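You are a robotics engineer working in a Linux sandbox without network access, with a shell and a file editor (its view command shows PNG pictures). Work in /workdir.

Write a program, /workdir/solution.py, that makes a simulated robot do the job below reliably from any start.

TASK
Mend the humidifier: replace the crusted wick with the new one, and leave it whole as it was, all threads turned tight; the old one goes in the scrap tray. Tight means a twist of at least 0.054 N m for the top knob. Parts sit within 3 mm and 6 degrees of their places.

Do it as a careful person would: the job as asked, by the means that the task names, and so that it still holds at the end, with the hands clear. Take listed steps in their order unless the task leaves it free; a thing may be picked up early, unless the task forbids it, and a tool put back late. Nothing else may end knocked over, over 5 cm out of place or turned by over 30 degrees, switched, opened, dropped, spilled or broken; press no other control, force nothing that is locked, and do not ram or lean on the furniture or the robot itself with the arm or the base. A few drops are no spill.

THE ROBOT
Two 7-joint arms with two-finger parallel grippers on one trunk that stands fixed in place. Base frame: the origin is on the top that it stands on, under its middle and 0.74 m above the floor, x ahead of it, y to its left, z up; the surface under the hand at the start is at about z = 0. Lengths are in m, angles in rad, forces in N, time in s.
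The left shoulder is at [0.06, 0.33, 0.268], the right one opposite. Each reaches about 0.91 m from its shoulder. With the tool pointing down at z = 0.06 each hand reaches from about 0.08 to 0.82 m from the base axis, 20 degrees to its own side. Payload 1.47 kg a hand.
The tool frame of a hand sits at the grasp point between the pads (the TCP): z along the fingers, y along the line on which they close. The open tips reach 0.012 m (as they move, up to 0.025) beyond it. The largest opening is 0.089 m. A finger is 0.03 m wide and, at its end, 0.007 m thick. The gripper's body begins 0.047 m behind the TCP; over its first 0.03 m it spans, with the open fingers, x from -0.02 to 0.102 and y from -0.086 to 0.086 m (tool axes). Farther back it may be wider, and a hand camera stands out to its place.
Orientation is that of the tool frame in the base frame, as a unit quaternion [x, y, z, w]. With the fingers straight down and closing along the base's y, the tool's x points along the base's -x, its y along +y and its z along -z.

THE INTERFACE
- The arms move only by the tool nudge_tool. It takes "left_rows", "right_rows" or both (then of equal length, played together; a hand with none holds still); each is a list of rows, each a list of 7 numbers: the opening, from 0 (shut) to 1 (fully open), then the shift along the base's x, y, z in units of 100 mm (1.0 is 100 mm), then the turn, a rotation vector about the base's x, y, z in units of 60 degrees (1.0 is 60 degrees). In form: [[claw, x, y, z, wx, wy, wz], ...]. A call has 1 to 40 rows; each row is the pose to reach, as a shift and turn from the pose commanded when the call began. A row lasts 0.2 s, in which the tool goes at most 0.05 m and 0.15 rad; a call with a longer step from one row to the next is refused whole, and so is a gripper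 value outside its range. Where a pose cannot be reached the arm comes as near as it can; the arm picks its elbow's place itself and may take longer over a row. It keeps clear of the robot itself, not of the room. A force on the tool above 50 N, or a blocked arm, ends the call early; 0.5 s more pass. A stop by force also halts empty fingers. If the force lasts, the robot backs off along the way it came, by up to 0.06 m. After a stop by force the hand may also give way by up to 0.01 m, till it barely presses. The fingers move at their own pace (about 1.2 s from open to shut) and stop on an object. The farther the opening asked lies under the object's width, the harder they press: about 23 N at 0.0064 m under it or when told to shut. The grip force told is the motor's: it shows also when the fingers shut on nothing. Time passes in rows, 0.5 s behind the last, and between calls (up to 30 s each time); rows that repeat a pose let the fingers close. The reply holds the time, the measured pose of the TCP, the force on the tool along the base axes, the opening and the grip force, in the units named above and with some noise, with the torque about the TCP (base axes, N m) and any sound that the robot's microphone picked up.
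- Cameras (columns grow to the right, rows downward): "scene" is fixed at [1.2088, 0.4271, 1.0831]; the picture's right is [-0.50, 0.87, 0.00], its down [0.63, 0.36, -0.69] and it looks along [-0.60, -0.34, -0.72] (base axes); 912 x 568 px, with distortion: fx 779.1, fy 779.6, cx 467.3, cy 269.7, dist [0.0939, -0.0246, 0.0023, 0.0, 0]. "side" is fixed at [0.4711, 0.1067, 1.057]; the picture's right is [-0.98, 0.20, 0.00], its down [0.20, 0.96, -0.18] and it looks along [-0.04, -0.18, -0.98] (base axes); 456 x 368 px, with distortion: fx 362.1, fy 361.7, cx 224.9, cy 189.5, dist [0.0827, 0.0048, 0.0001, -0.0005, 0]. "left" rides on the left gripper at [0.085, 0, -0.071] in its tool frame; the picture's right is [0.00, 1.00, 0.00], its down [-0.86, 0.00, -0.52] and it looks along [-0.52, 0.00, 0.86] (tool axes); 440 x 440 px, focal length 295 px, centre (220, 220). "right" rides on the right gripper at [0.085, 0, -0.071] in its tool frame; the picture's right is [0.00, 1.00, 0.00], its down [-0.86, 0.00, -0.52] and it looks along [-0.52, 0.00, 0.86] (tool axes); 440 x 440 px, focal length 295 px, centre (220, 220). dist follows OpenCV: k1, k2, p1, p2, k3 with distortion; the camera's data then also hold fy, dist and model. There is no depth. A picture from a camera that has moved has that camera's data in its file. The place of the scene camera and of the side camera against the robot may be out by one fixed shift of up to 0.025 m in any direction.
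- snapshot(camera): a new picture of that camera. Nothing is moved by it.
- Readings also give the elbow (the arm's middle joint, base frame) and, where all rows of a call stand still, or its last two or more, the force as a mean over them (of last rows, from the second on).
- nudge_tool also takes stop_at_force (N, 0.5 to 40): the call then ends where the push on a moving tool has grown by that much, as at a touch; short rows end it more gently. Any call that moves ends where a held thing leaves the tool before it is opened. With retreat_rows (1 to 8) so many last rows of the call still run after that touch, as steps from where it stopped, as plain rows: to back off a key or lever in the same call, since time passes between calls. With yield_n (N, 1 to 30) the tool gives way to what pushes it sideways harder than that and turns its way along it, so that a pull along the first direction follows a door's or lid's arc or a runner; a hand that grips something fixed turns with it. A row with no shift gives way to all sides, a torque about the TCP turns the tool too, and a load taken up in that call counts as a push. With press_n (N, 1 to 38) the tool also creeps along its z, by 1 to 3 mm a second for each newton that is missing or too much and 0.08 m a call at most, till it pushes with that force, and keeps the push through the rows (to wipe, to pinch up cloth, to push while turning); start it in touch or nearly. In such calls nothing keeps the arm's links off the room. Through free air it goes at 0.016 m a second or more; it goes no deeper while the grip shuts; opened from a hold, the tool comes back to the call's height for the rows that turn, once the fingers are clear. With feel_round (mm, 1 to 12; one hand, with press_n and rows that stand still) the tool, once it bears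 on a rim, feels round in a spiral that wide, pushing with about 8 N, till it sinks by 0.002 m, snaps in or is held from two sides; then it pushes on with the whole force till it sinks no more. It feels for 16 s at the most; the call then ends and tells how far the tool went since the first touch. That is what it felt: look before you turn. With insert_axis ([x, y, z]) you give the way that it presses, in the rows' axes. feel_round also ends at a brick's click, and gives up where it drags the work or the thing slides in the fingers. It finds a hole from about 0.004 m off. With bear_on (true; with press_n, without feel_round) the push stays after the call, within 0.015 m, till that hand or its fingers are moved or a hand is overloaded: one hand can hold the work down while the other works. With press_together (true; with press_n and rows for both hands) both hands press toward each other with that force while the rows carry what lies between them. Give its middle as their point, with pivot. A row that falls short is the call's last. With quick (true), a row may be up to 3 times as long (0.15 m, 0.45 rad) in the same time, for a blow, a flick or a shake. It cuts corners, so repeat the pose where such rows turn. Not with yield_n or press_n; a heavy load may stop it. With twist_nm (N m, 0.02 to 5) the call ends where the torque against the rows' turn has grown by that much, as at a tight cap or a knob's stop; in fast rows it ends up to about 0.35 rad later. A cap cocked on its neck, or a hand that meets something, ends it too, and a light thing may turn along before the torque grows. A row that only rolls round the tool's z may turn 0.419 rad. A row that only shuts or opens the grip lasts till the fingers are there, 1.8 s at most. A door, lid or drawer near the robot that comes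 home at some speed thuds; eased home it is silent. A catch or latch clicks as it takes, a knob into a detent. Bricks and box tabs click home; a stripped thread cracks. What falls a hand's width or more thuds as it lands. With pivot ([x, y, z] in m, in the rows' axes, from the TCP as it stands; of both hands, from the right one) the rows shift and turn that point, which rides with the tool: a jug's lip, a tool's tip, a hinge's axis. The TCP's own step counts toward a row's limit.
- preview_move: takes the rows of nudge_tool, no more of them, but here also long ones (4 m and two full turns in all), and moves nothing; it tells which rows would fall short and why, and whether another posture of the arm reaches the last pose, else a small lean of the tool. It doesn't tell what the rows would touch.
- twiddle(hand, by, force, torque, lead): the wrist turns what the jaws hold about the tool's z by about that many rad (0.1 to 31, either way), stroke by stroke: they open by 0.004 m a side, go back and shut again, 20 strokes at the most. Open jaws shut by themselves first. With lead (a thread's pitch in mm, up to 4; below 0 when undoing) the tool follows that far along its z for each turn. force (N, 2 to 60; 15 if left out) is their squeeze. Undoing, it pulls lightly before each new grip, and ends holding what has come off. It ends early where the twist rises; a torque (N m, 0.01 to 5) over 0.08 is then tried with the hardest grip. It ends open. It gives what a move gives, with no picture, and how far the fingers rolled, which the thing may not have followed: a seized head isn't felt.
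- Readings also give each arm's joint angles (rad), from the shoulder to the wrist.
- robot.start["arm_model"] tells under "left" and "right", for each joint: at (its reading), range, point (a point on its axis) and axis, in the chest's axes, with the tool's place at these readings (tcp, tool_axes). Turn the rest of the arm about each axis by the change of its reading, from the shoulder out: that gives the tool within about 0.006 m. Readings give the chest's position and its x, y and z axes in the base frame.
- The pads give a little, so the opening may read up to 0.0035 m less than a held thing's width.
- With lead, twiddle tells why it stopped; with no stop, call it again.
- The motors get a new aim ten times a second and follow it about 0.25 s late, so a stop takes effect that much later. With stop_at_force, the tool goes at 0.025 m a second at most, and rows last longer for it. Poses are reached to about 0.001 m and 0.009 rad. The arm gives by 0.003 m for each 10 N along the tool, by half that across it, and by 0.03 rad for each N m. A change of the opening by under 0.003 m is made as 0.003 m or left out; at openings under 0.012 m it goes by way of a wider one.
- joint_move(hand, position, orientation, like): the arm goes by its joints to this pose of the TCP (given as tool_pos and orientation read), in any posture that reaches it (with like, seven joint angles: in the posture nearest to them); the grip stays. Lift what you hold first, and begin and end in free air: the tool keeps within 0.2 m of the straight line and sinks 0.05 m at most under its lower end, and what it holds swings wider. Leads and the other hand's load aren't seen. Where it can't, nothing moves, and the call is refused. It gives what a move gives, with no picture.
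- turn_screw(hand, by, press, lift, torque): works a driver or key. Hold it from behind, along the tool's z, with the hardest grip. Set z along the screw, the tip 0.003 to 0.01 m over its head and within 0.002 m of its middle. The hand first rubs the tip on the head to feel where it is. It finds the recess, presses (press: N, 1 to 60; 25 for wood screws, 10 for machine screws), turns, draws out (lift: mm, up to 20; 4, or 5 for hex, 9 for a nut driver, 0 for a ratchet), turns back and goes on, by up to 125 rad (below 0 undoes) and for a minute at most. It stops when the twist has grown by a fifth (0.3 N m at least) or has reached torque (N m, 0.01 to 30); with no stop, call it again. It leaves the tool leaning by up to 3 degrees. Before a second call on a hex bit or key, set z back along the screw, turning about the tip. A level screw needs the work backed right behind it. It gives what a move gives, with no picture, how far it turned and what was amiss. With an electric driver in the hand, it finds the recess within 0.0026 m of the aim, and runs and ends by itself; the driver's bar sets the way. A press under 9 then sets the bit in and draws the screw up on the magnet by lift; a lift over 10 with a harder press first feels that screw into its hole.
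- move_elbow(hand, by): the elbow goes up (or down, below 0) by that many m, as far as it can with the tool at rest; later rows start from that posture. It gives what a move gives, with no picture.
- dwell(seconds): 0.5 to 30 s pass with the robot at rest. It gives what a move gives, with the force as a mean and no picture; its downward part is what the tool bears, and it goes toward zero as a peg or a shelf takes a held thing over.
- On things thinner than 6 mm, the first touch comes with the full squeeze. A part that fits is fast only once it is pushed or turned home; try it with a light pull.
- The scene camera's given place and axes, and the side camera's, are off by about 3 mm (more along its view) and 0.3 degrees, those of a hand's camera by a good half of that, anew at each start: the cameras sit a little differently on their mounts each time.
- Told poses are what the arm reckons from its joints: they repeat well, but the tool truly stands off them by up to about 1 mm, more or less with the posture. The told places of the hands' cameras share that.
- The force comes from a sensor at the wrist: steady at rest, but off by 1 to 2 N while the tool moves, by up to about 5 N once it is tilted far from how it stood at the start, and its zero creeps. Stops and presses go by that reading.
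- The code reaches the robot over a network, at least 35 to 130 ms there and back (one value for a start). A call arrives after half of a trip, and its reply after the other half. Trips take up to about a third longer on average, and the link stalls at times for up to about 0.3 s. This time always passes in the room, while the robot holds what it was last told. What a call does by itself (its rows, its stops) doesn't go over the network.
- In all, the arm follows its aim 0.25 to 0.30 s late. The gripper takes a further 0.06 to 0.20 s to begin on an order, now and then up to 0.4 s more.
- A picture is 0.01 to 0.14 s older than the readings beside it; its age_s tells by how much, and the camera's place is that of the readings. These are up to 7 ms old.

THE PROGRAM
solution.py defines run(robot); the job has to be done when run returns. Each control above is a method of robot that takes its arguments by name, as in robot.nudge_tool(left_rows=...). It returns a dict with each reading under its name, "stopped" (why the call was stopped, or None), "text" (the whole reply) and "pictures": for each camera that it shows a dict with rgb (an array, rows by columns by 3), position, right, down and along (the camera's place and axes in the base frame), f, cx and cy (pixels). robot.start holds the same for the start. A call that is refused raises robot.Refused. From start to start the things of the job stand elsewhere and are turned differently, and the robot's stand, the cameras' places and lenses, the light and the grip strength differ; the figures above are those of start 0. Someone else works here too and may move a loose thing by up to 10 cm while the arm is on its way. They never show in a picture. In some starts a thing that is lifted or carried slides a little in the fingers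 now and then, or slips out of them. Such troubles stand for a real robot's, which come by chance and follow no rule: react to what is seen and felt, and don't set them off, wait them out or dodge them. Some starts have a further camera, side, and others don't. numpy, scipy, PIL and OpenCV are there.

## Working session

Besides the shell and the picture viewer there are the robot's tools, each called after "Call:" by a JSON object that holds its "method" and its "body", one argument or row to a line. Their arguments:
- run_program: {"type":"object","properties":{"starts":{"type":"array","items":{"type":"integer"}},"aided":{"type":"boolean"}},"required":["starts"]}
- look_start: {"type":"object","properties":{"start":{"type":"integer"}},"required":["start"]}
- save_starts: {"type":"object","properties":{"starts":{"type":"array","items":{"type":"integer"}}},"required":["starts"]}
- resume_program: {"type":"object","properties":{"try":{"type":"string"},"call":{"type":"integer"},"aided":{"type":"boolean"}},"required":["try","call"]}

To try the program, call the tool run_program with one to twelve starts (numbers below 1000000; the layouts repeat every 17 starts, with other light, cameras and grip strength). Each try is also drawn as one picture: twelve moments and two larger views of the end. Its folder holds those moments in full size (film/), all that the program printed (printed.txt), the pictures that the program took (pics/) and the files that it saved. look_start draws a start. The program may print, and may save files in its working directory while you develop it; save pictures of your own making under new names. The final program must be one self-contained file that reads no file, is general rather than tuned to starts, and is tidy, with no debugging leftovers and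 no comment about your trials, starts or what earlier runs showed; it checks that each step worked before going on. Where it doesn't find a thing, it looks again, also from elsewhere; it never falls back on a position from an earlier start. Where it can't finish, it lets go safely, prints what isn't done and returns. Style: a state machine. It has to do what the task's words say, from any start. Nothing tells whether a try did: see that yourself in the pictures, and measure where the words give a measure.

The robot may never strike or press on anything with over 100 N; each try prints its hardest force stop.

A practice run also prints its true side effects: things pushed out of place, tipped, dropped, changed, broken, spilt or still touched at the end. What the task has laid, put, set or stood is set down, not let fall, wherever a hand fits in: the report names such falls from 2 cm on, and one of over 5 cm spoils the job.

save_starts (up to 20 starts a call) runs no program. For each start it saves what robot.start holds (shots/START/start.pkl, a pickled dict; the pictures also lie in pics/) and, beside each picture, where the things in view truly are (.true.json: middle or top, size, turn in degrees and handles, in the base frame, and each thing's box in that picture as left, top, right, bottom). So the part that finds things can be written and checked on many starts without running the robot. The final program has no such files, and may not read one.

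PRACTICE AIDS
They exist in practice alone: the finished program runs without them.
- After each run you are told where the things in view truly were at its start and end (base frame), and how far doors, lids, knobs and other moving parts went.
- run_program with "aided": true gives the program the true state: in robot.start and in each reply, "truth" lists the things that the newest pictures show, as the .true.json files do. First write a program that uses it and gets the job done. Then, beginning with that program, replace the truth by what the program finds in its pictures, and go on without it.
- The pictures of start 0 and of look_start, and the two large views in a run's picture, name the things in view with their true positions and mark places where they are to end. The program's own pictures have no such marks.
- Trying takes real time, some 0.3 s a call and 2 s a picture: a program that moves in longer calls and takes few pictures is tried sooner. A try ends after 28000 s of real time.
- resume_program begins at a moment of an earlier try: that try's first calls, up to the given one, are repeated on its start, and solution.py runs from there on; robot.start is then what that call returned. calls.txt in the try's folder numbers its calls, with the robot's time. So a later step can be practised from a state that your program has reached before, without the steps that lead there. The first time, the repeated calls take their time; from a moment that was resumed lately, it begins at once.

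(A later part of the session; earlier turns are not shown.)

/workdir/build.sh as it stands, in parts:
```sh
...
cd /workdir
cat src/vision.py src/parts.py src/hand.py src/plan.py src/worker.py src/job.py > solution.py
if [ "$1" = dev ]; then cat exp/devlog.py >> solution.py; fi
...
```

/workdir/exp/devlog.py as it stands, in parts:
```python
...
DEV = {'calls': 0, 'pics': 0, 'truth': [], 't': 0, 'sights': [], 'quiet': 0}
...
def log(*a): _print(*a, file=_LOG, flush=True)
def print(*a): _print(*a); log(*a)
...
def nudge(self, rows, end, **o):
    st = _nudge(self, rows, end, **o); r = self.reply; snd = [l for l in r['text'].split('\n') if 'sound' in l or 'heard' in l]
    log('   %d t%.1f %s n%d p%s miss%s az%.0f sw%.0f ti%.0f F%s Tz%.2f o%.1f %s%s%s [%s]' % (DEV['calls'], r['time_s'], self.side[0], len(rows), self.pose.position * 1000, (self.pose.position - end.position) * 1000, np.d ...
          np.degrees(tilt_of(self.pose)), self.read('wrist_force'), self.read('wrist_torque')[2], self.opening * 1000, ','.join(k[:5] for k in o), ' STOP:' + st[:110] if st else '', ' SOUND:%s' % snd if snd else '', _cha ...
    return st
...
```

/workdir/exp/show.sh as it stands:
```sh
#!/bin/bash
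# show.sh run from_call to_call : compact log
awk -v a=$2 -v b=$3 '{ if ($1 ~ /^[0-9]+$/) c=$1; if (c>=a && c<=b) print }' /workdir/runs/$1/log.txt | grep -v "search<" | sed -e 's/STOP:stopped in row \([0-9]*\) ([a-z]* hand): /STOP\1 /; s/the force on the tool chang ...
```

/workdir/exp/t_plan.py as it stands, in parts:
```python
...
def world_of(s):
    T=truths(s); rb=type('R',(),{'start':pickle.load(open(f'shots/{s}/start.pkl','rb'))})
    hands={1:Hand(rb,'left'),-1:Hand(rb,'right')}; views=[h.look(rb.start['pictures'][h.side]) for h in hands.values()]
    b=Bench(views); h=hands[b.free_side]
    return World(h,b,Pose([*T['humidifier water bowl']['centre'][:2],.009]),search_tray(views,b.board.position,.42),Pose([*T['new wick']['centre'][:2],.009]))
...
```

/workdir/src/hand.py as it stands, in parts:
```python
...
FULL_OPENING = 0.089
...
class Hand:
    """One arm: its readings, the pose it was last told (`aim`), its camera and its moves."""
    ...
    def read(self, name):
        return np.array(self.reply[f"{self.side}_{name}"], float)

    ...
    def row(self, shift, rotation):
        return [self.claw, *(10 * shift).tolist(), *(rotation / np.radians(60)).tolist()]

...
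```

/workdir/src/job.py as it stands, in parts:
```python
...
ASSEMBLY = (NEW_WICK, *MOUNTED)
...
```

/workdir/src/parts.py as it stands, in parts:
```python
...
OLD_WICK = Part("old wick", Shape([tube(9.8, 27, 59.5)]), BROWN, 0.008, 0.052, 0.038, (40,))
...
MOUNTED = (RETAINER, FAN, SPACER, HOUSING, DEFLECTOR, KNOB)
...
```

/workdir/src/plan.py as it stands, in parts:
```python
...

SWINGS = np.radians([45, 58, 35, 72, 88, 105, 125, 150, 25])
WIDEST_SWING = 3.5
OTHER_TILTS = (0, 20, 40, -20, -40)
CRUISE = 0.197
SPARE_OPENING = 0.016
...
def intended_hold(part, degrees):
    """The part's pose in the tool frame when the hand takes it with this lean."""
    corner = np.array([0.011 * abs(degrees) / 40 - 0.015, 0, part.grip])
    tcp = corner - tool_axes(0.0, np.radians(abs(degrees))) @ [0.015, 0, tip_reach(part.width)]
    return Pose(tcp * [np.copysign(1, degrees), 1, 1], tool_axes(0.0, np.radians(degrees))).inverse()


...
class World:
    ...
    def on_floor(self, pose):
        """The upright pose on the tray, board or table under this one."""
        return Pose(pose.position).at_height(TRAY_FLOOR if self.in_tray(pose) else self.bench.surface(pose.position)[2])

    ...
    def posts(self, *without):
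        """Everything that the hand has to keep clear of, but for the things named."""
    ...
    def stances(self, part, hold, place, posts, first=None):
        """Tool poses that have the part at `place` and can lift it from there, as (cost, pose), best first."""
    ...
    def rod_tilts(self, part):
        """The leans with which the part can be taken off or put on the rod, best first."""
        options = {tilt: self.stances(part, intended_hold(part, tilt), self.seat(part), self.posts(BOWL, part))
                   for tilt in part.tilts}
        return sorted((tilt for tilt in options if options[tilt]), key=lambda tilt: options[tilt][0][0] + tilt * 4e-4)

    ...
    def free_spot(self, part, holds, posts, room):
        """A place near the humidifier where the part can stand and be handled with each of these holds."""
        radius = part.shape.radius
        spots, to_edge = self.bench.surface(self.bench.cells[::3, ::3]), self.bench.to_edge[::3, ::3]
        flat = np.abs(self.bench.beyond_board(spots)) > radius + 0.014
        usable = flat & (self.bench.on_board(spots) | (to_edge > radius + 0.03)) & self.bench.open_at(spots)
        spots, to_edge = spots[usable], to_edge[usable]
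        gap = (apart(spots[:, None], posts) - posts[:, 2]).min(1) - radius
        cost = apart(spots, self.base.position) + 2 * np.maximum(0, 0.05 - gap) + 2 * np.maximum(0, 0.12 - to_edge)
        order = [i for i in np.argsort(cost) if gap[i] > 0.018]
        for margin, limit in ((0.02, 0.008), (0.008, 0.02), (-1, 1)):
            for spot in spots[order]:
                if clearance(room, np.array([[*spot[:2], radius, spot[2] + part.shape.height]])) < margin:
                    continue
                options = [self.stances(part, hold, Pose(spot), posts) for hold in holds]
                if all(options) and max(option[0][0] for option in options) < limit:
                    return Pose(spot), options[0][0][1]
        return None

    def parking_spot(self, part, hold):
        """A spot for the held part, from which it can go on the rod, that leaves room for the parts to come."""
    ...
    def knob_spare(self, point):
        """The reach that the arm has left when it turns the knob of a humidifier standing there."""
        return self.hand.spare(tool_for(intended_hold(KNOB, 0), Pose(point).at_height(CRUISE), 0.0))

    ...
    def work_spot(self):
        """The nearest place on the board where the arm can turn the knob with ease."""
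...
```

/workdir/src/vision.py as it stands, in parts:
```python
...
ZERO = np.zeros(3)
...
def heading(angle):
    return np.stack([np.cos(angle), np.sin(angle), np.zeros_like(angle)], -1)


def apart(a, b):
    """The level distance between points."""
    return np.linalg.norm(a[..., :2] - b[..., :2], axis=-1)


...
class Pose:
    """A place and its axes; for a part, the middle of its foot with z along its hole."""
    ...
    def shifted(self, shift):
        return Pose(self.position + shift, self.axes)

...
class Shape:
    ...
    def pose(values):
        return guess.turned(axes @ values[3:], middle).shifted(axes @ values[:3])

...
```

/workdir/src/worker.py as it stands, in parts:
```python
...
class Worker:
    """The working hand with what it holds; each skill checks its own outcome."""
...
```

```bash
cd /workdir; grep "see p[0-9]* humidifier" runs/015_start30/log.txt | awk '{print $2,$4,$5,$6,$7}' | tr '\n' ';' | cut -c1-2500; echo; exp/show.sh 015_start30 246 295 175
```

```text
p7 [437.7 -92.7 10.6] d[0.4;p9 [437.6 -95.7 10.4] d[-0.2;p11 [440.5 -96. 10.5] d[;p13 [440.8 -93. 10.3] d[0.5;p17 [439.3 -94.4 8.9] d[;p22 [439.4 -94.2 8.9] d[;p27 [439.8 -94.3 9. ];p32 [439.6 -94.4 9.3] d[;p37 [439.5 -94.6 9.1] d[-0.1;p42 [439.7 -94.4 8.9] d[;p47 [439.5 -95.2 8.7] d[;p52 [440. -94.8 8.5] d[;p57 [440.3 -94.9 9. ];p75 [439.9 -95.1 9.2] d[-0.3;p88 [439.7 -94.4 8.9] d[-0.1;p101 [439.9 -95.2 9.2] d[;p103 [440.3 -95.2 9.4] d[;p116 [439.9 -95.1 9.3] d[-0.2;p118 [439.9 -94.9 9.2] d[0.1;p131 [439.3 -95.5 9.6] d[-0.6;p133 [440.2 -95. 9.4] d[1.;p146 [439.8 -94.4 8.7] d[-0.3;p148 [439.9 -94.8 9.5] d[;p172 [440.1 -94.6 9.2] d[0.;p174 [440. -95.2 9.3] d[-0.;p176 [440.6 -95.1 8.9] d[;p182 [440. -94.8 9.2] d[-0.4;p194 [440.5 -95. 9.1] d[;p196 [440.2 -94.8 9.7] d[0.1;p198 [439.7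 -94.9 9.5] d[-0.5;p203 [440.4 -94.5 9. ];p215 [439.8 -95.1 9.1] d[-0.5;p217 [440. -95. 9.4] d[;p219 [440.6 -94.9 9. ];p227 [440.1 -94.7 9.4] d[-0.5;p239 [440.1 -94.5 9. ];p241 [440. -94.4 9.1] d[0.1;p246 [439.8 -94.9 9. ];p284 [439.9 -95.4 9. ];p286 [439.8 -95.1 9. ];p293 [440. -95.8 8.8] d[;p305 [440.9 -95.7 9.1] d[;p307 [440.1 -95.8 9. ];p313 [440. -96. 8.9] d[-0.2;p327 [440.1 -95.9 8.7] d[-0.;p334 [441.1 -96.6 8.9] d[;p339 [441.9 -97.8 8.7] d[;p344 [443.4 -98.3 8.9] d[;p349 [443.6 -97.9 9.1] d[0.2;p354 [444. -98.4 9. ];p359 [444.3 -98.8 8.9] d[;p364 [444.9 -98.4 9.1] d[0.9;p369 [445.3 -99. 8.7] d[;p375 [445.4 -98.3 9.1] d[0.3;p377 [444.9 -98.3 8.7] d[-0.3;

 248 t398.0 l n11 p[434.4 235.8 221.6] miss[-0.5 0.4 0.3] az31 sw45 ti0 F[0.5 0.7 -0.4] Tz0.00 o35.8 [travel<take]
 see p249 housing [434.8 235.1 -0.2] d[-0.1 -0.3 -0.2] lean 0.0 e0.88 c0.38 ERR [-0.2 0.1] z -0.2 [find_lying<take]
 250 t399.6 l n3 p[434.6 235.2 173.8] miss[-0.2 0.1 0. ] az31 sw45 ti0 F[0.4 0.5 -0.7] Tz0.02 o44.2 [take<take]
 see p251 housing [435.4 235.3 0.2] d[0.6 0.2 0.2] lean 0.0 e0.89 c0.39 ERR [0.4 0.3] z 0.2 [find_lying<take]
 252 t402.6 l n5 p[435.9 235.3 124. ] miss[0.5 0. 0.2] az31 sw45 ti0 F[0.7 0.9 0.1] Tz0.01 o44.2 stop_ [take<take]
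 253 t404.6 l n1 p[435.6 235.4 123.6] miss[0.2 0.1 -0.2] az31 sw45 ti0 F[0.5 0.7 0.1] Tz0.01 o28.2 [grip<grip]
 254 t406.8 l n14 p[435.2 234.9 236.5] miss[-0.2 -0.4 -84.3] az31 sw45 ti0 F[0.7 0.7 -0.1] Tz0.00 o20.5 STOP9 the held thing left the tool; the commanded pose is now the measu
Setback: the housing has slipped from the fingers.
== recover call 254 t407 cpu18 held=None stack=4
 ASTRAY truth housing {'centre': [0.446, 0.279, 0.055], 'tilt': 0, 'foot_top_z': [0.0, 0.11]} last [435.5 234.7 0. ]
 257 t410.1 l n1 p[435.2 234.8 236.4] miss[-0.2 -0.5 -0.1] az31 sw45 ti0 F[0.5 0.6 -0.3] Tz0.00 o44.5 [recover<run]
 258 t411.0 l n1 p[435.6 234.3 250.1] miss[0.1 -0.4 -0.3] az31 sw45 ti0 F[0.6 0.4 -0.1] Tz0.01 o44.5 [travel<look_from]
 search p259 housing [446.6 278.6 -0.1] d[11.1 43.9 -0.1] lean 0.0 e0.91 c0.45 ERR [0.6 -0.4] z -0.1 [find_astray<recover<run]
 see p259 housing [439.6 -94.8 39. ] d[0. 0. 0.] lean 0.0 e0.00 c0.00 ERR [-6.4 -373.8] z 39.0 [find_astray<recover<run]
 see p259 housing [446.6 278.6 -0.1] d[0. -0. -0.] lean 0.1 e0.91 c0.45 ERR [0.6 -0.4] z -0.1 [find_astray<recover<run]
== fetch call 259 t411 cpu18 held=None stack=4
 261 t412.5 l n2 p[446.6 278.5 221. ] miss[-0. -0.1 0.6] az31 sw38 ti0 F[0.6 0.8 -0.2] Tz0.00 o44.5 [travel<take]
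 see p262 housing [446.4 278.6 -0. ] d[-0.2 0.1 -0. ] lean 0.0 e0.89 c0.36 ERR [0.4 -0.4] z -0.0 [find_lying<take<take]
 263 t414.0 l n3 p[445.9 278.6 173.9] miss[-0.5 -0. 0.1] az31 sw38 ti0 F[0.5 0.8 -0.3] Tz0.00 o44.5 [take<take]
 see p264 housing [446.6 279. -0.3] d[0.1 0.4 -0.3] lean 0.0 e0.87 c0.36 ERR [0.5 0. ] z -0.3 [find_lying<take<take]
 265 t416.9 l n5 p[446.3 278.8 124.1] miss[-0.3 -0.2 0.3] az31 sw38 ti0 F[0.6 0.8 -0.1] Tz0.00 o44.5 stop_ [take<take]
 266 t418.9 l n1 p[446.2 278.8 124. ] miss[-0.4 -0.2 0.2] az31 sw38 ti0 F[0.9 0.8 -0.3] Tz0.01 o28.2 [grip<grip]
 267 t421.9 l n14 p[445.8 278.4 296.3] miss[-0.8 -0.6 -24.7] az31 sw38 ti0 F[0.3 0.8 -0.5] Tz0.00 o19.8 STOP13 the held thing left the tool; the commanded pose is now the meas
Setback: the housing has slipped from the fingers.
== recover call 267 t422 cpu18 held=None stack=4
 ASTRAY truth housing {'centre': [0.452, 0.268, 0.055], 'tilt': 0, 'foot_top_z': [0.0, 0.11]} last [446.9 278.6 0. ]
 270 t425.3 l n1 p[446.1 278.5 296.3] miss[-0.5 -0.5 0. ] az31 sw38 ti0 F[0.4 0.8 -0.5] Tz0.01 o44.2 [recover<run]
 271 t426.4 l n2 p[446.6 278.3 250.4] miss[-0.3 -0.3 -0. ] az37 sw45 ti0 F[0.5 0.7 0. ] Tz0.00 o44.2 [travel<look_from]
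 search p272 housing [451.9 268.7 -0. ] d[5. -9.9 -0. ] lean 0.0 e0.94 c0.36 ERR [-0.1 0.7] z -0.0 [find_astray<recover<run]
 see p272 housing [439.6 -94.8 39. ] d[0. 0. 0.] lean 0.0 e0.00 c0.00 ERR [-12.4 -362.8] z 39.0 [find_astray<recover<run]
 see p272 housing [451.9 268.7 -0. ] d[0. 0. 0.] lean 0.1 e0.93 c0.36 ERR [-0.1 0.7] z -0.0 [find_astray<recover<run]
== fetch call 272 t426 cpu18 held=None stack=4
 274 t427.7 l n1 p[451.6 267.9 220.3] miss[-0.3 -0.8 -0.1] az31 sw40 ti0 F[0.4 0.5 -0.2] Tz0.00 o44.2 [travel<take]
 see p275 housing [452.1 268.4 -0.1] d[0.1 -0.4 -0.1] lean 0.1 e0.88 c0.31 ERR [0. 0.4] z -0.1 [find_lying<take<take]
 276 t429.2 l n3 p[451.7 267.9 173.9] miss[-0.4 -0.5 0.1] az31 sw40 ti0 F[0.6 0.9 -0.2] Tz0.00 o44.2 [take<take]
 see p277 housing [451.8 269. -0.2] d[-0.2 0.6 -0.2] lean 0.1 e0.88 c0.38 ERR [-0.2 0.9] z -0.2 [find_lying<take<take]
 278 t432.1 l n5 p[451.4 268. 123.4] miss[-0.4 -1. -0.4] az31 sw40 ti0 F[0.5 0.3 -0.2] Tz0.00 o44.2 stop_ [take<take]
 279 t434.1 l n1 p[451.3 268. 123.6] miss[-0.5 -1. -0.2] az31 sw40 ti0 F[0.2 0.4 0.1] Tz0.01 o28.2 [grip<grip]
 280 t437.6 l n14 p[450.9 268.3 321.1] miss[-0.9 -0.7 0.3] az31 sw40 ti0 F[0.5 0.6 -1.5] Tz0.00 o28.2 [lift<fetch]
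 sight_held p281 housing [451.4 268.8 197.4] d[-0.4 0.1 -0.1] lean 0.1 e0.84 c0.54 ERR [0.4 0.7] z -0.6 [measure_hold<lift<fetch]
 see p281 housing [451.4 268.8 197.4] d[-0.4 0.1 -0.1] lean 0.1 e0.84 c0.54 ERR [0.4 0.7] z -0.6 [measure_hold<lift<fetch]
== mount call 281 t438 cpu19 held=housing stack=4
 283 t441.5 l n13 p[438. -96.1 321.2] miss[-1.1 -1.3 0.4] az-3 sw46 ti1 F[0.6 0.9 -1.4] Tz0.00 o28.2 [travel<mount]
 sight_held p284 housing [439.1 -96.6 197.5] d[-0.1 -0. 0. ] lean 0.4 e0.84 c0.59 ERR [-0.2 -0.4] z 0.5 [mh<find_base]
 see p284 housing [439.1 -96.7 197.5] d[-0.3 0.2 -0.1] lean 0.4 e0.85 c0.59 ERR [-0.2 -0.4] z 0.5 [mh<find_base]
 see p284 humidifier [439.9 -95.4 9. ] d[0.2 -0.6 0. ] lean 0.0 e0.88 c0.75 ERR [-0.2 -0.4] z 0.0 [find_base<mount]
 285 t443.0 l n1 p[438.9 -95.7 320.6] miss[-0.4 -0.3 -0.1] az-3 sw45 ti1 F[0.3 0.8 -1.3] Tz-0.01 o28.2 [aim_at_rod<mount]
 sight_held p286 housing [440. -96.3 196.9] d[-0. -0. -0.] lean 0.4 e0.85 c0.58 ERR [-0.3 -0. ] z -0.1 [mh<find_base]
 see p286 housing [440. -96.3 197. ] d[-0.3 0.2 -0.1] lean 0.4 e0.85 c0.58 ERR [-0.3 -0. ] z -0.0 [mh<find_base]
 see p286 humidifier [439.8 -95.1 9. ] d[0. 0.3 0. ] lean 0.0 e0.86 c0.76 ERR [-0.2 -0.1] z 0.0 [find_base<aim_at_rod]
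 287 t448.0 l n7 p[438.6 -95.9 219.8] miss[-0.7 -0.8 0.1] az-3 sw46 ti1 F[0.4 0.5 -1.2] Tz0.00 o28.2 stop_ [enter_rod<mount]
 288 t448.9 l n1 p[438.9 -96.1 211.5] miss[-0.4 -1. -0.2] az-3 sw45 ti1 F[0.5 0.6 -1. ] Tz0.01 o28.2 [settle<enter_rod]
 289 t449.8 l n1 p[439.5 -95.4 212. ] miss[-0.2 -1.4 0.3] az-3 sw46 ti1 F[0.2 0.9 -1. ] Tz0.00 o28.2 [settle<enter_rod]
 290 t451.9 l n7 p[439.1 -95.2 198.8] miss[-0.6 -1.2 0.1] az-3 sw45 ti1 F[0.6 0.5 -1. ] Tz0.00 o28.2 stop_ [enter_rod<mount]
 291 t455.3 l n13 p[439.5 -95.7 162.5] miss[-0.2 0.1 11.8] az-3 sw45 ti1 F[0.4 2.2 0.2] Tz-0.01 o28.2 stop_ STOP9 F [lower_onto<slide_home]
 292 t457.4 l n5 p[438.8 -97. 212.7] miss[-0.9 -1.2 0.2] az-3 sw46 ti1 F[0.5 0.9 -0.3] Tz-0.01 o44.5 [let_go<mount]
 see p293 humidifier [440. -95.8 8.8] d[0.2 -0.8 -0.2] lean 0.1 e0.86 c0.55 ERR [0.1 -0.7] z -0.2 [find_base<mount]
 see p293 housing [440. -95.8 38.8] d[-0.2 -0.1 -0.2] lean 0.1 e0.85 c0.55 ERR [0. 0.2] z -0.2 [mount<run<run]
== fetch call 293 t457 cpu19 held=None stack=5
 295 t460.1 l n7 p[614.5 -20.5 220.8] miss[-0.5 -0.5 0.4] az3 sw35 ti0 F[0.5 0.7 0.3] Tz0.00 o44.5 [travel<take]
 see p296 deflector [615.3 -20.2 8.2] d[0.2 -0.3 -0.8] lean 0.0 e0.98 c0.87 ERR [1.3 -0.2] z -0.8 [find_lying<take]
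```

```bash
cd /workdir; for f in runs/01[2-5]_start*/; do l=$f/log.txt; [ -f $l ] || l=$f/printed.txt; grep -H "left the tool" $l | sed -e 's/runs\///; s/\/\/[a-z]*.txt//; s/ miss\[[^]]*\]//; s/F\[[^]]*\]//; s/STOP:stopped in row/row/; s/(.*\[/[/; s/   */ /g' | cut -c1-150; done; grep -h "left the tool" runs/015_start30/calls.txt | head -2 | cut -c1-600
```

```text
012_start5: 128 t221.6 l n8 p[601. -16.5 237.7] az13 sw46 ti40 Tz-0.01 o22.8 row 8 [lift<take_off]
013_start1: 128 t204.1 l n8 p[613.2 3.6 185.1] az15 sw45 ti40 Tz0.11 o23.7 row 5 [lift<take_off]
013_start1: 316 t449.9 l n8 p[658.6 87.5 228. ] az23 sw45 ti0 Tz0.00 o15.6 row 6 [travel<mount]
013_start11: 221 t340.4 l n14 p[576.9 233.1 103.2] az25 sw35 ti40 Tz0.10 o22.8 row 5 [lift<fetch]
013_start11: 245 t368.7 l n14 p[607.1 323.8 113.4] az25 sw25 ti40 Tz0.05 o23.6 row 6 [lift<fetch]
013_start13: 255 t382.6 l n14 p[525. 220.8 193.9] az32 sw45 ti0 Tz-0.01 o19.6 row 6 [lift<fetch]
013_start14: 265 t378.1 l n14 p[586.9 279.9 201.3] az40 sw45 ti0 Tz0.00 o19.5 row 6 [lift<fetch]
014_start21: 70 t122.3 l n9 p[540.9 128.2 215.8] az22 sw45 ti1 Tz0.01 o19.6 row 6 [set_down<park]
014_start21: 90 t142.6 l n4 p[543.2 126.4 226.8] az22 sw45 ti1 Tz0.00 o16.4 row 4 [lift<take_off]
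014_start21: 106 t158.0 l n9 p[677.1 85. 224.7] az36 sw58 ti1 Tz0.00 o16.4 row 5 [set_down<park]
014_start26: 211 t318.1 r n13 p[411.1 -18.1 132.2] az-17 sw59 ti40 Tz-0.10 o23.2 row 6 [lift<fetch]
015_start28: 223 t339.5 l n14 p[577.8 231.9 97. ] az25 sw35 ti40 Tz-0.03 o22.9 row 5 [lift<fetch]
015_start30: 254 t406.8 l n14 p[435.2 234.9 236.5] az31 sw45 ti0 Tz0.00 o20.5 row 9 [lift<fetch]
015_start30: 267 t421.9 l n14 p[445.8 278.4 296.3] az31 sw38 ti0 Tz0.00 o19.8 row 13 [lift<fetch]
```

```bash
cd /workdir; python3 - <<'E'
p='src/plan.py'; s=open(p).read()
s=s.replace("SWINGS = np.radians([45, 58, 35, 72, 88, 105, 125, 150, 25])","SWINGS = np.radians([45, 58, 35, 72, 88, 105, 125, 150, 25, 175])")
s=s.replace("OTHER_TILTS = (0, 20, 40, -20, -40)\n","OTHER_TILTS = (0, 20, 40, -20, -40, -55)\nEASY_REACH = 0.68\n")
s=s.replace("""        cost = apart(spots, self.base.position) + 2 * np.maximum(0, 0.05 - gap) + 2 * np.maximum(0, 0.12 - to_edge)
""","""        strain = np.maximum(0, [0.05 - gap, 0.12 - to_edge, apart(spots, self.hand.shoulder) - EASY_REACH])
        cost = apart(spots, self.base.position) + 2 * strain.sum(0)
""")
open(p,'w').write(s)
E
cat > exp/t_push.py <<'E'
import sys; sys.path.insert(0,'exp')
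src=open('exp/t_plan.py').read().split("if __name__")[0]; exec(src)
rng=np.random.default_rng(0); tot=bad=0
for s in range(17):
    w=world_of(s); h=w.hand
    if w.knob_spare(w.base.position)<0.012: w.base=Pose(w.work_spot())
    out='%d'%s
    for part in MOUNTED[::-1]:
        tl=w.rod_tilts(part); hold=intended_hold(part,tl[0]); w.stack=w.stack[:-1]
        w.lying[part]=w.parking_spot(part,hold)
    w.stack=(); w.lying[OLD_WICK]=Pose(w.tray.position)
    for part in ASSEMBLY:
        home=w.lying[part]; n=b=o=0
        for a in np.arange(12)*np.pi/6:
          for d in (0.06,0.1):
            p=w.on_floor(home.shifted(d*heading(a))); posts=w.posts(part)
            if (apart(p.position,posts)-posts[:,2]).min()-part.shape.radius<0.005: continue
            n+=1; w.lying[part]=p
            rt=w.rod_tilts(part); ok=[t for t in [*rt,*OTHER_TILTS] if w.stances(part,intended_hold(part,t),p,posts)]
            if not ok: b+=1
            elif ok[0] not in rt: o+=1
        out+=' | %s r%.2f %d/%d/%d'%(part.name[:3],apart(home.position,h.shoulder),b,o,n); tot+=n; bad+=b
        del w.lying[part]; w.stack+=(part,)
    print(out)
print(bad,tot)
E
python3 exp/t_push.py
```

```text
0 | new r0.53 0/0/23 | ret r0.53 0/0/18 | fan r0.68 0/0/14 | spa r0.41 2/0/11 | hou r0.48 0/0/18 | def r0.33 0/0/22 | kno r0.66 0/13/19
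1 | new r0.50 0/0/12 | ret r0.67 0/0/16 | fan r0.58 0/7/14 | spa r0.65 0/4/19 | hou r0.40 0/0/20 | def r0.68 0/0/24 | kno r0.57 0/2/17
2 | new r0.72 0/0/18 | ret r0.51 0/0/12 | fan r0.33 0/0/18 | spa r0.57 2/1/18 | hou r0.46 0/0/19 | def r0.59 0/0/9 | kno r0.59 2/6/22
3 | new r0.56 0/0/21 | ret r0.56 0/0/6 | fan r0.65 0/1/10 | spa r0.39 0/0/15 | hou r0.51 0/0/16 | def r0.67 0/1/24 | kno r0.49 1/2/18
4 | new r0.52 0/0/7 | ret r0.53 0/0/10 | fan r0.55 0/2/17 | spa r0.61 1/2/15 | hou r0.67 0/2/15 | def r0.39 0/0/18 | kno r0.52 0/2/24
5 | new r0.62 0/0/10 | ret r0.55 0/0/11 | fan r0.54 0/4/16 | spa r0.54 0/0/12 | hou r0.37 0/0/17 | def r0.67 0/0/22 | kno r0.62 0/9/22
6 | new r0.76 0/0/11 | ret r0.52 0/0/16 | fan r0.39 0/0/13 | spa r0.62 1/0/12 | hou r0.38 0/0/19 | def r0.54 0/0/17 | kno r0.64 2/7/17
7 | new r0.55 0/0/15 | ret r0.69 0/0/16 | fan r0.48 0/4/20 | spa r0.52 0/0/11 | hou r0.63 0/0/13 | def r0.62 0/0/24 | kno r0.58 2/6/21
8 | new r0.55 0/0/16 | ret r0.59 0/5/13 | fan r0.55 0/0/10 | spa r0.51 1/1/21 | hou r0.48 0/0/20 | def r0.64 0/0/24 | kno r0.67 1/13/24
9 | new r0.71 0/2/16 | ret r0.47 0/0/10 | fan r0.48 0/0/5 | spa r0.55 4/1/18 | hou r0.42 0/0/22 | def r0.36 0/0/24 | kno r0.52 0/6/16
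10 | new r0.69 0/0/16 | ret r0.35 0/0/15 | fan r0.51 0/0/11 | spa r0.35 0/0/18 | hou r0.45 0/0/19 | def r0.60 0/0/11 | kno r0.60 1/8/21
11 | new r0.56 0/0/14 | ret r0.70 0/0/12 | fan r0.49 0/3/19 | spa r0.65 0/4/18 | hou r0.30 0/0/24 | def r0.66 0/0/24 | kno r0.61 2/3/16
12 | new r0.56 0/0/8 | ret r0.54 0/0/6 | fan r0.45 0/2/19 | spa r0.62 1/1/10 | hou r0.67 0/3/14 | def r0.59 0/0/24 | kno r0.47 0/1/17
13 | new r0.46 0/0/5 | ret r0.54 0/2/12 | fan r0.46 0/0/21 | spa r0.43 1/0/13 | hou r0.48 0/0/23 | def r0.68 0/1/23 | kno r0.46 0/3/20
14 | new r0.46 0/0/6 | ret r0.54 0/0/18 | fan r0.70 0/0/14 | spa r0.53 3/2/16 | hou r0.47 0/0/18 | def r0.62 0/0/20 | kno r0.62 0/7/24
15 | new r0.62 0/0/5 | ret r0.63 0/5/14 | fan r0.52 0/0/11 | spa r0.46 0/0/21 | hou r0.67 0/2/24 | def r0.54 0/0/17 | kno r0.54 0/5/18
16 | new r0.57 0/0/15 | ret r0.49 0/0/15 | fan r0.56 0/0/12 | spa r0.55 2/2/18 | hou r0.38 0/0/18 | def r0.67 0/0/19 | kno r0.66 0/12/24
29 1953
```

```bash
cd /workdir; sed -i 's/            if not ok: b+=1/            if not ok:\n                b+=1; g=apart(p.position,posts)-posts[:,2]-part.shape.radius; k=np.argsort(g)[:12]; FAIL.append((s,part.name,round(apart(p.position,h.shoulder),2),round(apart(p.position,w.base.position),3),sorted({(round(g[i],3),round(posts[i,3],2)) for i in k})[:3]))/; s/^rng=/FAIL=[]; rng=/' exp/t_push.py; echo 'for f in FAIL: print(*[str(x).replace("np.float64","") for x in f])' >> exp/t_push.py; python3 exp/t_push.py | tail -30
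```

```text
29 1953
0 spacer 0.47 0.149 [((0.006), (0.11)), ((0.077), (0.04)), ((0.094), (0.02))]
0 spacer 0.42 0.186 [((0.006), (0.11)), ((0.044), (0.02)), ((0.114), (0.04))]
2 spacer 0.65 0.227 [((0.01), (0.04)), ((0.015), (0.04)), ((0.018), (0.04))]
2 spacer 0.58 0.127 [((0.007), (0.03)), ((0.011), (0.02)), ((0.055), (0.04))]
2 knob 0.67 0.238 [((0.007), (0.04)), ((0.009), (0.04)), ((0.018), (0.04))]
2 knob 0.52 0.083 [((0.007), (0.04)), ((0.007), (0.15)), ((0.029), (0.17))]
3 knob 0.53 0.084 [((0.008), (0.04)), ((0.008), (0.15)), ((0.014), (0.03))]
4 spacer 0.7 0.108 [((0.02), (0.02)), ((0.025), (0.01)), ((0.025), (0.02))]
6 spacer 0.57 0.078 [((0.006), (0.04)), ((0.029), (0.03)), ((0.029), (0.12))]
6 knob 0.59 0.082 [((0.006), (0.04)), ((0.006), (0.15)), ((0.028), (0.17))]
6 knob 0.6 0.097 [((0.021), (0.04)), ((0.021), (0.15)), ((0.043), (0.17))]
7 knob 0.59 0.086 [((0.01), (0.04)), ((0.01), (0.15)), ((0.032), (0.17))]
7 knob 0.51 0.084 [((0.008), (0.04)), ((0.008), (0.15)), ((0.018), (0.03))]
8 spacer 0.57 0.079 [((0.007), (0.04)), ((0.03), (0.12)), ((0.04), (0.09))]
8 knob 0.67 0.082 [((0.007), (0.04)), ((0.007), (0.15)), ((0.029), (0.17))]
9 spacer 0.6 0.077 [((0.005), (0.04)), ((0.028), (0.12)), ((0.038), (0.09))]
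9 spacer 0.64 0.081 [((0.009), (0.04)), ((0.032), (0.12)), ((0.036), (0.01))]
9 spacer 0.65 0.127 [((0.014), (0.01)), ((0.019), (0.04)), ((0.021), (0.04))]
9 spacer 0.64 0.165 [((0.005), (0.04)), ((0.011), (0.04)), ((0.015), (0.04))]
10 knob 0.53 0.099 [((0.015), (0.03)), ((0.023), (0.04)), ((0.023), (0.15))]
11 knob 0.69 0.082 [((0.006), (0.04)), ((0.006), (0.15)), ((0.028), (0.17))]
11 knob 0.57 0.107 [((0.011), (0.03)), ((0.031), (0.04)), ((0.031), (0.15))]
12 spacer 0.68 0.099 [((0.026), (0.03)), ((0.027), (0.04)), ((0.028), (0.02))]
13 spacer 0.53 0.079 [((0.007), (0.04)), ((0.03), (0.12)), ((0.04), (0.09))]
14 spacer 0.43 0.184 [((0.006), (0.03)), ((0.038), (0.03)), ((0.043), (0.11))]
14 spacer 0.47 0.098 [((0.008), (0.03)), ((0.026), (0.03)), ((0.026), (0.04))]
14 spacer 0.61 0.077 [((0.005), (0.04)), ((0.028), (0.12)), ((0.038), (0.09))]
16 spacer 0.5 0.09 [((0.009), (0.03)), ((0.015), (0.03)), ((0.018), (0.04))]
16 spacer 0.63 0.083 [((0.011), (0.04)), ((0.034), (0.12)), ((0.044), (0.09))]
```

```bash
cd /workdir; sed -i 's/strain = np.maximum(0, \[0.05 - gap, 0.12 - to_edge/strain = np.maximum(0, [0.11 - radius - gap, 0.12 - to_edge/' src/plan.py; python3 exp/t_push.py | tail -n +18 | head -24; python3 exp/t_plan.py | sed 's/t[0-9]* 45>//g' | cut -c1-200
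```

```text
16 2091
0 spacer 0.7 0.18 [((0.023), (0.12)), ((0.108), (0.04)), ((0.131), (0.12))]
0 spacer 0.62 0.094 [((0.015), (0.12)), ((0.022), (0.04)), ((0.045), (0.12))]
0 knob 0.63 0.102 [((0.026), (0.04)), ((0.026), (0.15)), ((0.048), (0.17))]
2 spacer 0.51 0.079 [((0.007), (0.04)), ((0.03), (0.12)), ((0.04), (0.09))]
5 spacer 0.49 0.156 [((0.007), (0.03)), ((0.01), (0.03)), ((0.057), (0.07))]
5 knob 0.7 0.094 [((0.019), (0.04)), ((0.019), (0.15)), ((0.041), (0.17))]
6 spacer 0.57 0.078 [((0.006), (0.04)), ((0.029), (0.03)), ((0.029), (0.12))]
6 knob 0.59 0.082 [((0.006), (0.04)), ((0.006), (0.15)), ((0.028), (0.17))]
6 knob 0.6 0.097 [((0.021), (0.04)), ((0.021), (0.15)), ((0.043), (0.17))]
7 knob 0.59 0.086 [((0.01), (0.04)), ((0.01), (0.15)), ((0.032), (0.17))]
7 knob 0.51 0.084 [((0.008), (0.04)), ((0.008), (0.15)), ((0.018), (0.03))]
8 spacer 0.41 0.261 [((0.007), (0.03)), ((0.036), (0.03)), ((0.048), (0.11))]
10 knob 0.54 0.101 [((0.02), (0.03)), ((0.025), (0.04)), ((0.025), (0.15))]
13 spacer 0.58 0.077 [((0.005), (0.04)), ((0.028), (0.12)), ((0.038), (0.09))]
16 spacer 0.49 0.102 [((0.008), (0.03)), ((0.01), (0.03)), ((0.03), (0.04))]
16 spacer 0.57 0.078 [((0.006), (0.04)), ((0.029), (0.12)), ((0.039), (0.09))]
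0 spare 0.140 | kno 45 d0.15 | def 45 d0.28 | hou 45 d0.15 | spa 58 d0.12 | fan 35 d0.16 | ret 45 d0.19 | rod 45 c0.000 | tray 45 c0.000 | new 45 c0.000 t1.4
1 spare 0.009 shift 0.022 | kno 45 d0.18 | def 45 d0.30 | hou 45 d0.35 | spa 35 d0.12 | fan 35 d0.23 | ret 45 d0.15 | rod 45 c0.000 | tray 45 c0.000 | new 45 c0.002 t1.0
2 spare 0.216 | kno 72 d0.15 | def 44 d0.31 | hou 44 d0.34 | spa 45 d0.12 | fan 72 d0.17 | ret 45 d0.19 | rod 45 c0.000 | tray 72 c0.006 | new 45 c0.000 t0.8
3 spare 0.089 | kno 45 d0.23 | def 45 d0.28 | hou 45 d0.34 | spa 45 d0.17 | fan 45 d0.12 | ret 45 d0.12 | rod 45 c0.000 | tray 45 c0.000 | new 45 c0.000 t2.2
4 spare -0.013 shift 0.050 | kno 45 d0.19 | def 45 d0.33 | hou 45 d0.15 | spa 72 d0.14 | fan 35 d0.29 | ret 45 d0.13 | rod 45 c0.000 | tray 45 c0.000 | new 45 c0.000 t1.4
5 spare -0.050 shift 0.092 | kno 35 d0.17 | def 45 d0.25 | hou 45 d0.37 | spa 45 d0.15 | fan 45 d0.28 | ret 45 d0.14 | rod 35 c0.004 | tray 45 c0.000 | new 45 c0.000 t1.4
6 spare 0.165 | kno 45 d0.14 | def 58 d0.14 | hou 44 d0.27 | spa 58 d0.12 | fan 45 d0.17 | ret 45 d0.18 | rod 45 c0.000 | tray 88 c0.008 | new 35 c0.007 t0.6
7 spare 0.113 | kno 58 d0.14 | def 45 d0.30 | hou 45 d0.34 | spa 35 d0.16 | fan 72 d0.17 | ret 45 d0.22 | rod 45 c0.000 | tray 45 c0.000 | new 45 c0.000 t1.6
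8 spare 0.030 | kno 45 d0.28 | def 45 d0.31 | hou 45 d0.38 | spa 45 d0.18 | fan 45 d0.13 | ret 45 d0.17 | rod 45 c0.000 | tray 45 c0.000 | new 45 c0.000 t0.7
9 spare 0.089 | kno 45 d0.15 | def 58 d0.15 | hou 44 d0.35 | spa 45 d0.13 | fan 45 d0.21 | ret 45 d0.14 | rod 45 c0.000 | tray 35 c0.004 | new 72 c0.018 t0.7
10 spare 0.208 | kno 45 d0.16 | def 44 d0.28 | hou 44 d0.29 | spa 45 d0.13 | fan 45 d0.13 | ret 45 d0.17 | rod 45 c0.000 | tray 72 c0.006 | new 45 c0.000 t0.7
11 spare -0.025 shift 0.058 | kno 45 d0.14 | def 45 d0.25 | hou 45 d0.38 | spa 35 d0.12 | fan 58 d0.15 | ret 35 d0.22 | rod 45 c0.000 | tray 45 c0.000 | new 45 c0.000 t0.8
12 spare 0.010 shift 0.030 | kno 45 d0.29 | def 45 d0.41 | hou 45 d0.16 | spa 45 d0.11 | fan 35 d0.34 | ret 45 d0.17 | rod 45 c0.000 | tray 45 c0.000 | new 45 c0.000 t1.3
13 spare 0.107 | kno 45 d0.20 | def 45 d0.25 | hou 45 d0.37 | spa 45 d0.13 | fan 73 d0.30 | ret 45 d0.16 | rod 72 c0.006 | tray 45 c0.001 | new 45 c0.000 t2.0
14 spare 0.109 | kno 45 d0.20 | def 58 d0.18 | hou 45 d0.30 | spa 35 d0.13 | fan 72 d0.15 | ret 58 d0.12 | rod 58 c0.002 | tray 45 c0.000 | new 45 c0.004 t1.4
15 spare -0.011 shift 0.045 | kno 58 d0.16 | def 45 d0.22 | hou 45 d0.32 | spa 45 d0.24 | fan 35 d0.32 | ret 45 d0.15 | rod 35 c0.007 | tray 45 c0.000 | new 45 c0.000 t2.1
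16 spare 0.093 | kno 35 d0.19 | def 45 d0.28 | hou 45 d0.32 | spa 45 d0.14 | fan 45 d0.17 | ret 45 d0.26 | rod 45 c0.000 | tray 45 c0.000 | new 45 c0.001 t1.8
```

View /workdir/tmp/a.png

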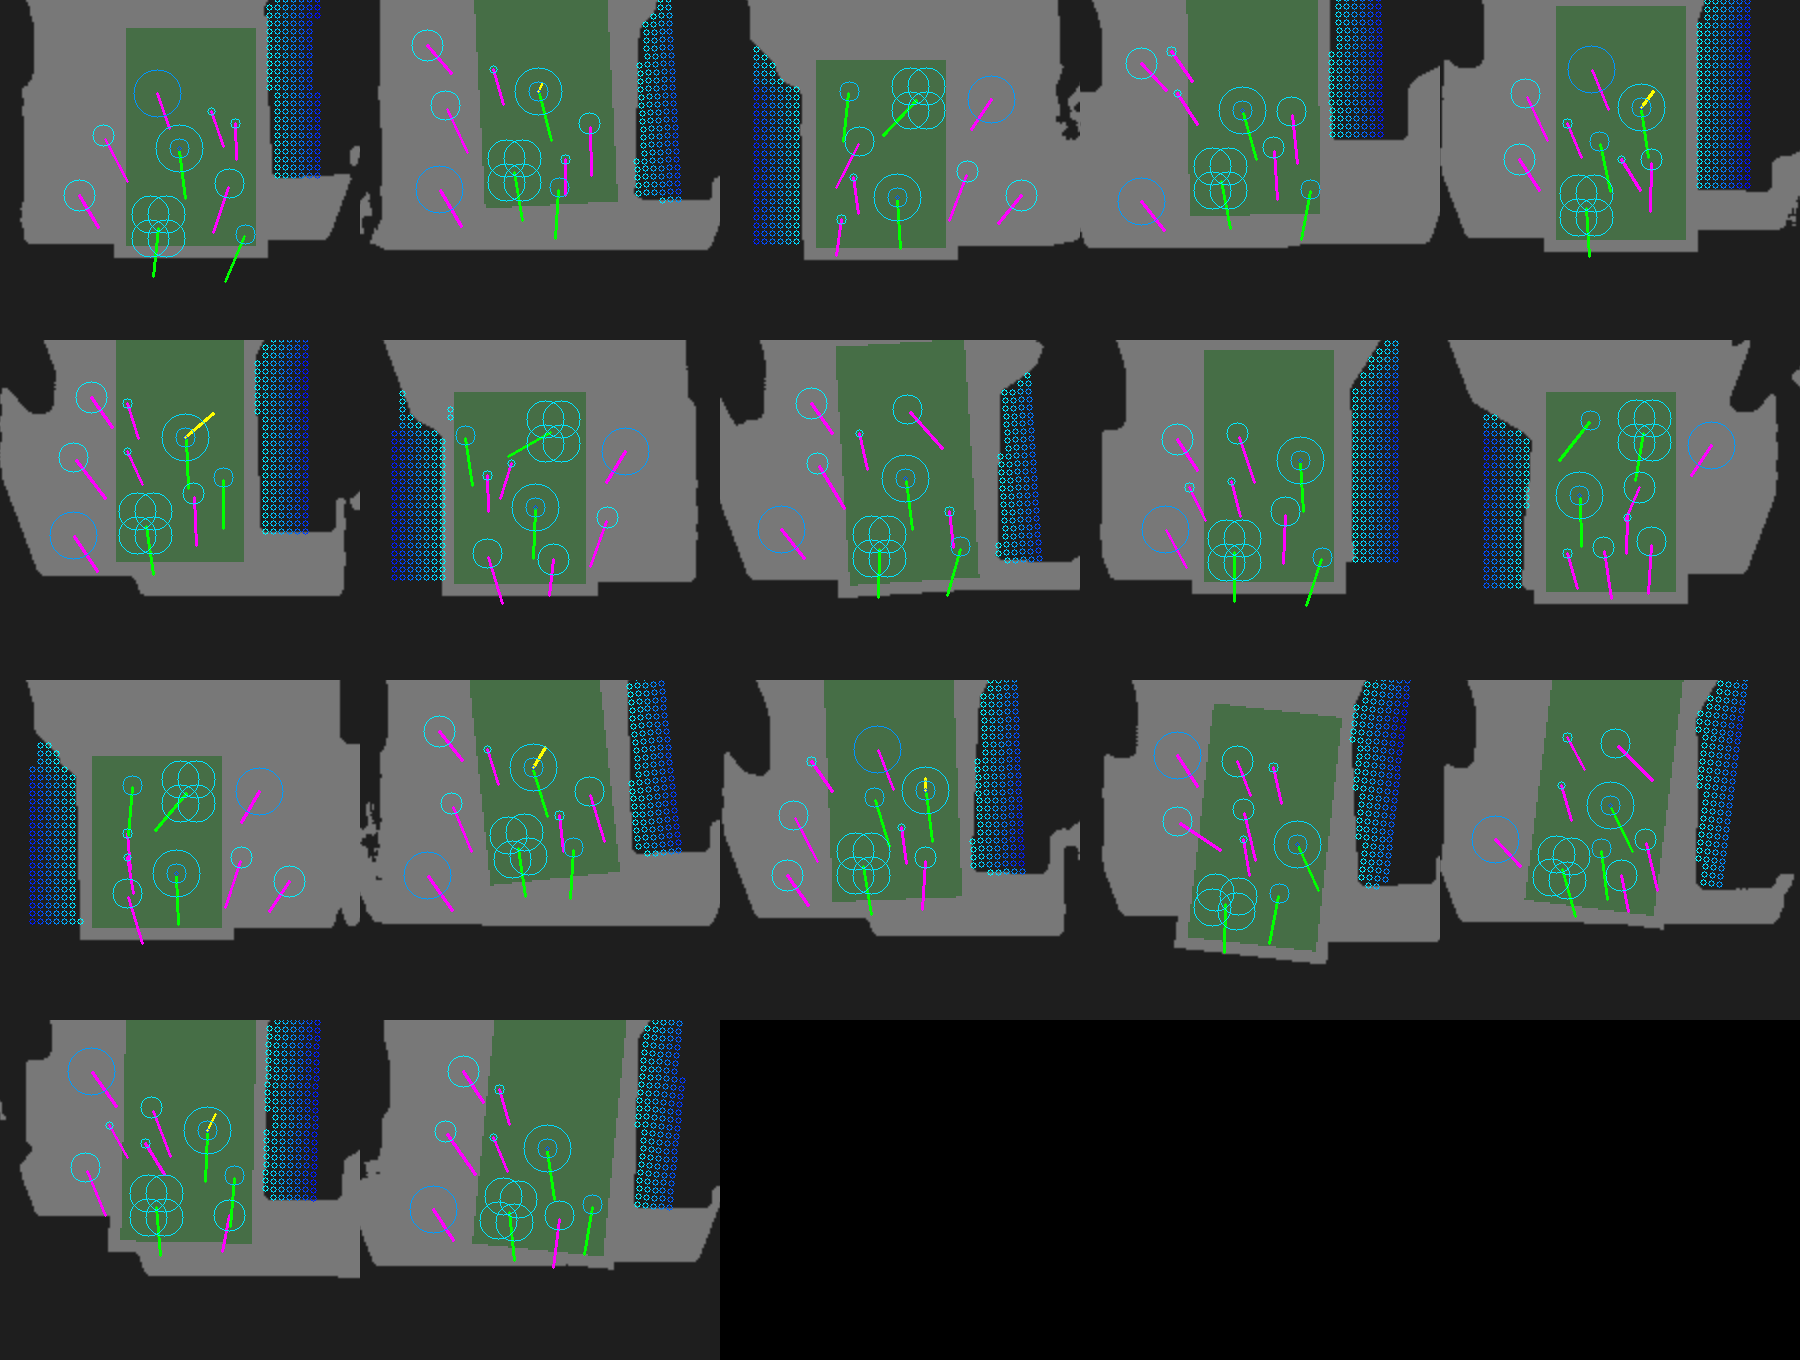

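```bash
cd /workdir; sed -n 20,22p runs/015_start30/calls.txt | cut -c1-400; ls runs/015_start30; python3 - <<'E'
p='/workdir/src/plan.py'; s=open(p).read()
s=s.replace("EASY_REACH = 0.68\n","EASY_REACH = 0.34, 0.68\n")
s=s.replace("""        strain = np.maximum(0, [0.11 - radius - gap, 0.12 - to_edge, apart(spots, self.hand.shoulder) - EASY_REACH])
""","""        reach = apart(spots, self.hand.shoulder)
        strain = np.maximum(0, [0.1 - radius - gap, 0.12 - to_edge, EASY_REACH[0] - reach, reach - EASY_REACH[1]])
""")
open(p,'w').write(s)
p='/workdir/exp/devlog.py'; s=open(p).read()
s=s.replace("""Tz%.2f o%.1f %s%s%s [%s]'""","""Tz%.2f o%.1f el%.0f %s%s%s [%s]'""").replace("self.opening * 1000, ','.join","self.opening * 1000, self.read('elbow')[2] * 1000, ','.join")
open(p,'w').write(s)
E
python3 exp/t_push.py | head -18
```

```text
20 29.9 s nudge_tool
21 34.1 s nudge_tool
22 34.2 s snapshot
calls.txt
film
film.png
log.txt
pics
printed.txt
sights.pkl
solution.py
0 | new r0.53 0/0/22 | ret r0.55 0/0/17 | fan r0.46 0/2/17 | spa r0.65 2/0/17 | hou r0.62 0/0/12 | def r0.58 0/0/24 | kno r0.67 1/12/19
1 | new r0.50 0/0/12 | ret r0.67 0/0/16 | fan r0.58 0/7/14 | spa r0.65 0/4/19 | hou r0.40 0/0/17 | def r0.68 0/0/24 | kno r0.57 0/2/17
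2 | new r0.72 0/0/18 | ret r0.34 0/1/20 | fan r0.61 0/0/14 | spa r0.56 1/0/18 | hou r0.47 0/0/16 | def r0.35 0/0/24 | kno r0.53 0/4/19
3 | new r0.56 0/0/21 | ret r0.56 0/0/8 | fan r0.53 0/3/18 | spa r0.65 1/0/16 | hou r0.35 0/0/21 | def r0.67 0/1/24 | kno r0.49 1/2/18
4 | new r0.52 0/0/8 | ret r0.57 0/0/11 | fan r0.55 0/2/17 | spa r0.51 0/0/18 | hou r0.67 0/2/15 | def r0.39 0/0/18 | kno r0.52 0/2/24
5 | new r0.62 0/0/10 | ret r0.55 0/0/13 | fan r0.55 0/0/12 | spa r0.55 2/2/20 | hou r0.37 0/0/16 | def r0.67 0/0/20 | kno r0.66 1/13/23
6 | new r0.76 0/0/12 | ret r0.38 0/1/19 | fan r0.54 0/0/13 | spa r0.46 0/1/14 | hou r0.53 0/0/17 | def r0.37 0/0/18 | kno r0.64 2/7/17
7 | new r0.55 0/0/16 | ret r0.70 0/6/22 | fan r0.38 0/0/16 | spa r0.60 0/0/21 | hou r0.45 0/0/24 | def r0.64 0/0/24 | kno r0.58 2/6/21
8 | new r0.55 0/0/16 | ret r0.59 0/4/11 | fan r0.55 0/0/10 | spa r0.67 0/3/23 | hou r0.51 0/0/20 | def r0.67 0/0/24 | kno r0.49 0/3/17
9 | new r0.71 0/2/16 | ret r0.42 0/0/20 | fan r0.51 0/0/14 | spa r0.49 0/1/18 | hou r0.42 0/0/18 | def r0.57 0/0/16 | kno r0.52 0/6/16
10 | new r0.69 0/0/16 | ret r0.33 0/0/19 | fan r0.53 0/0/11 | spa r0.57 0/2/18 | hou r0.46 0/0/13 | def r0.35 0/0/24 | kno r0.61 1/8/21
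11 | new r0.56 0/0/13 | ret r0.49 0/4/22 | fan r0.68 0/0/11 | spa r0.65 0/4/17 | hou r0.33 0/0/24 | def r0.66 0/0/24 | kno r0.59 0/4/14
12 | new r0.56 0/0/10 | ret r0.53 0/0/13 | fan r0.72 0/2/21 | spa r0.65 2/3/20 | hou r0.48 0/0/10 | def r0.35 0/0/23 | kno r0.60 0/2/24
13 | new r0.46 0/0/11 | ret r0.55 0/3/11 | fan r0.45 0/0/20 | spa r0.49 1/2/19 | hou r0.61 0/0/19 | def r0.65 0/0/20 | kno r0.68 0/13/24
14 | new r0.46 0/0/6 | ret r0.54 0/0/18 | fan r0.71 0/3/19 | spa r0.54 0/4/16 | hou r0.48 0/0/20 | def r0.66 0/0/21 | kno r0.62 0/7/24
15 | new r0.62 0/0/5 | ret r0.63 0/5/14 | fan r0.45 0/0/20 | spa r0.55 0/0/21 | hou r0.67 0/2/24 | def r0.54 0/0/17 | kno r0.54 0/5/18
16 | new r0.57 0/0/15 | ret r0.49 0/0/15 | fan r0.54 0/1/15 | spa r0.53 1/2/19 | hou r0.35 0/0/17 | def r0.67 0/0/19 | kno r0.66 0/12/24
18 2079
```

```bash
cd /workdir; cat > exp/sabotage.py <<'E'


# ================= DEV SABOTEUR: drops parts on purpose to exercise the recovery =================
SAB = {'plan': None, 'rows': None}
def _plan(robot):
    rng = np.random.default_rng(int(abs(np.sum(robot.start['left_tool_pos']) * 1e4 + robot.start['pictures']['left']['rgb'].sum()) % 1e6))
    big = [(n, p) for n in ('fan', 'housing', 'deflector') for p in ('take_off', 'fetch')]
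    small = [(n, p) for n in ('retainer', 'spacer', 'knob', 'new wick') for p in ('fetch',)] + [('retainer', 'take_off'), ('spacer', 'take_off'), ('old wick', 'take_off')]
    picks = [big[i] for i in rng.permutation(len(big))[:SAB_BIG]] + [small[i] for i in rng.permutation(len(small))[:SAB_SMALL]]
    return {k: int(rng.integers(3, 14)) if rng.random() < 0.75 else int(rng.integers(14, 20)) for k in picks}
SAB_BIG, SAB_SMALL = 4, 1
_lift = Worker.lift
def lift(self):
    if SAB['plan'] is None: SAB['plan'] = _plan(self.hand.robot); log('SAB plan', SAB['plan'])
    SAB['rows'] = SAB['plan'].pop((self.held.name, sys._getframe(1).f_code.co_name), None); SAB['part'] = self.held
    _lift(self)
Worker.lift = lift
_nudge2 = Hand.nudge
def nudge(self, rows, end, **o):
    n = SAB['rows']
    if n is None or o or not DEV['job'].worker.held:
        SAB['rows'] = None
        return _nudge2(self, rows, end, **o)
    if n >= len(rows):
        SAB['rows'] -= len(rows)
        return _nudge2(self, rows, end, **o)
    SAB['rows'] = None; shut = self.claw; wide = (SAB['part'].width + 0.014) / FULL_OPENING
    rows = rows[:max(n - 1, 0)] + [[wide, *r[1:]] for r in rows[max(n - 1, 0):n + 2]]
    _nudge2(self, rows, end); self.aim = self.pose
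    self.robot.dwell(seconds=0.5)
    _nudge2(self, [self.row(ZERO, ZERO)], self.aim)
    print('   SAB dropped', SAB['part'].name, 'at', self.pose.position * 1000)
    return 'the held thing left the tool'
Hand.nudge = nudge
E
cat > build.sh <<'E'
#!/bin/bash
cd /workdir
cat src/vision.py src/parts.py src/hand.py src/plan.py src/worker.py src/job.py > solution.py
if [ "$1" = dev -o "$1" = sab ]; then cat exp/devlog.py >> solution.py; fi
if [ "$1" = sab ]; then cat exp/sabotage.py >> solution.py; fi
python3 -m py_compile solution.py && rm -rf __pycache__
E
./build.sh sab
```

```text
(no output)
```

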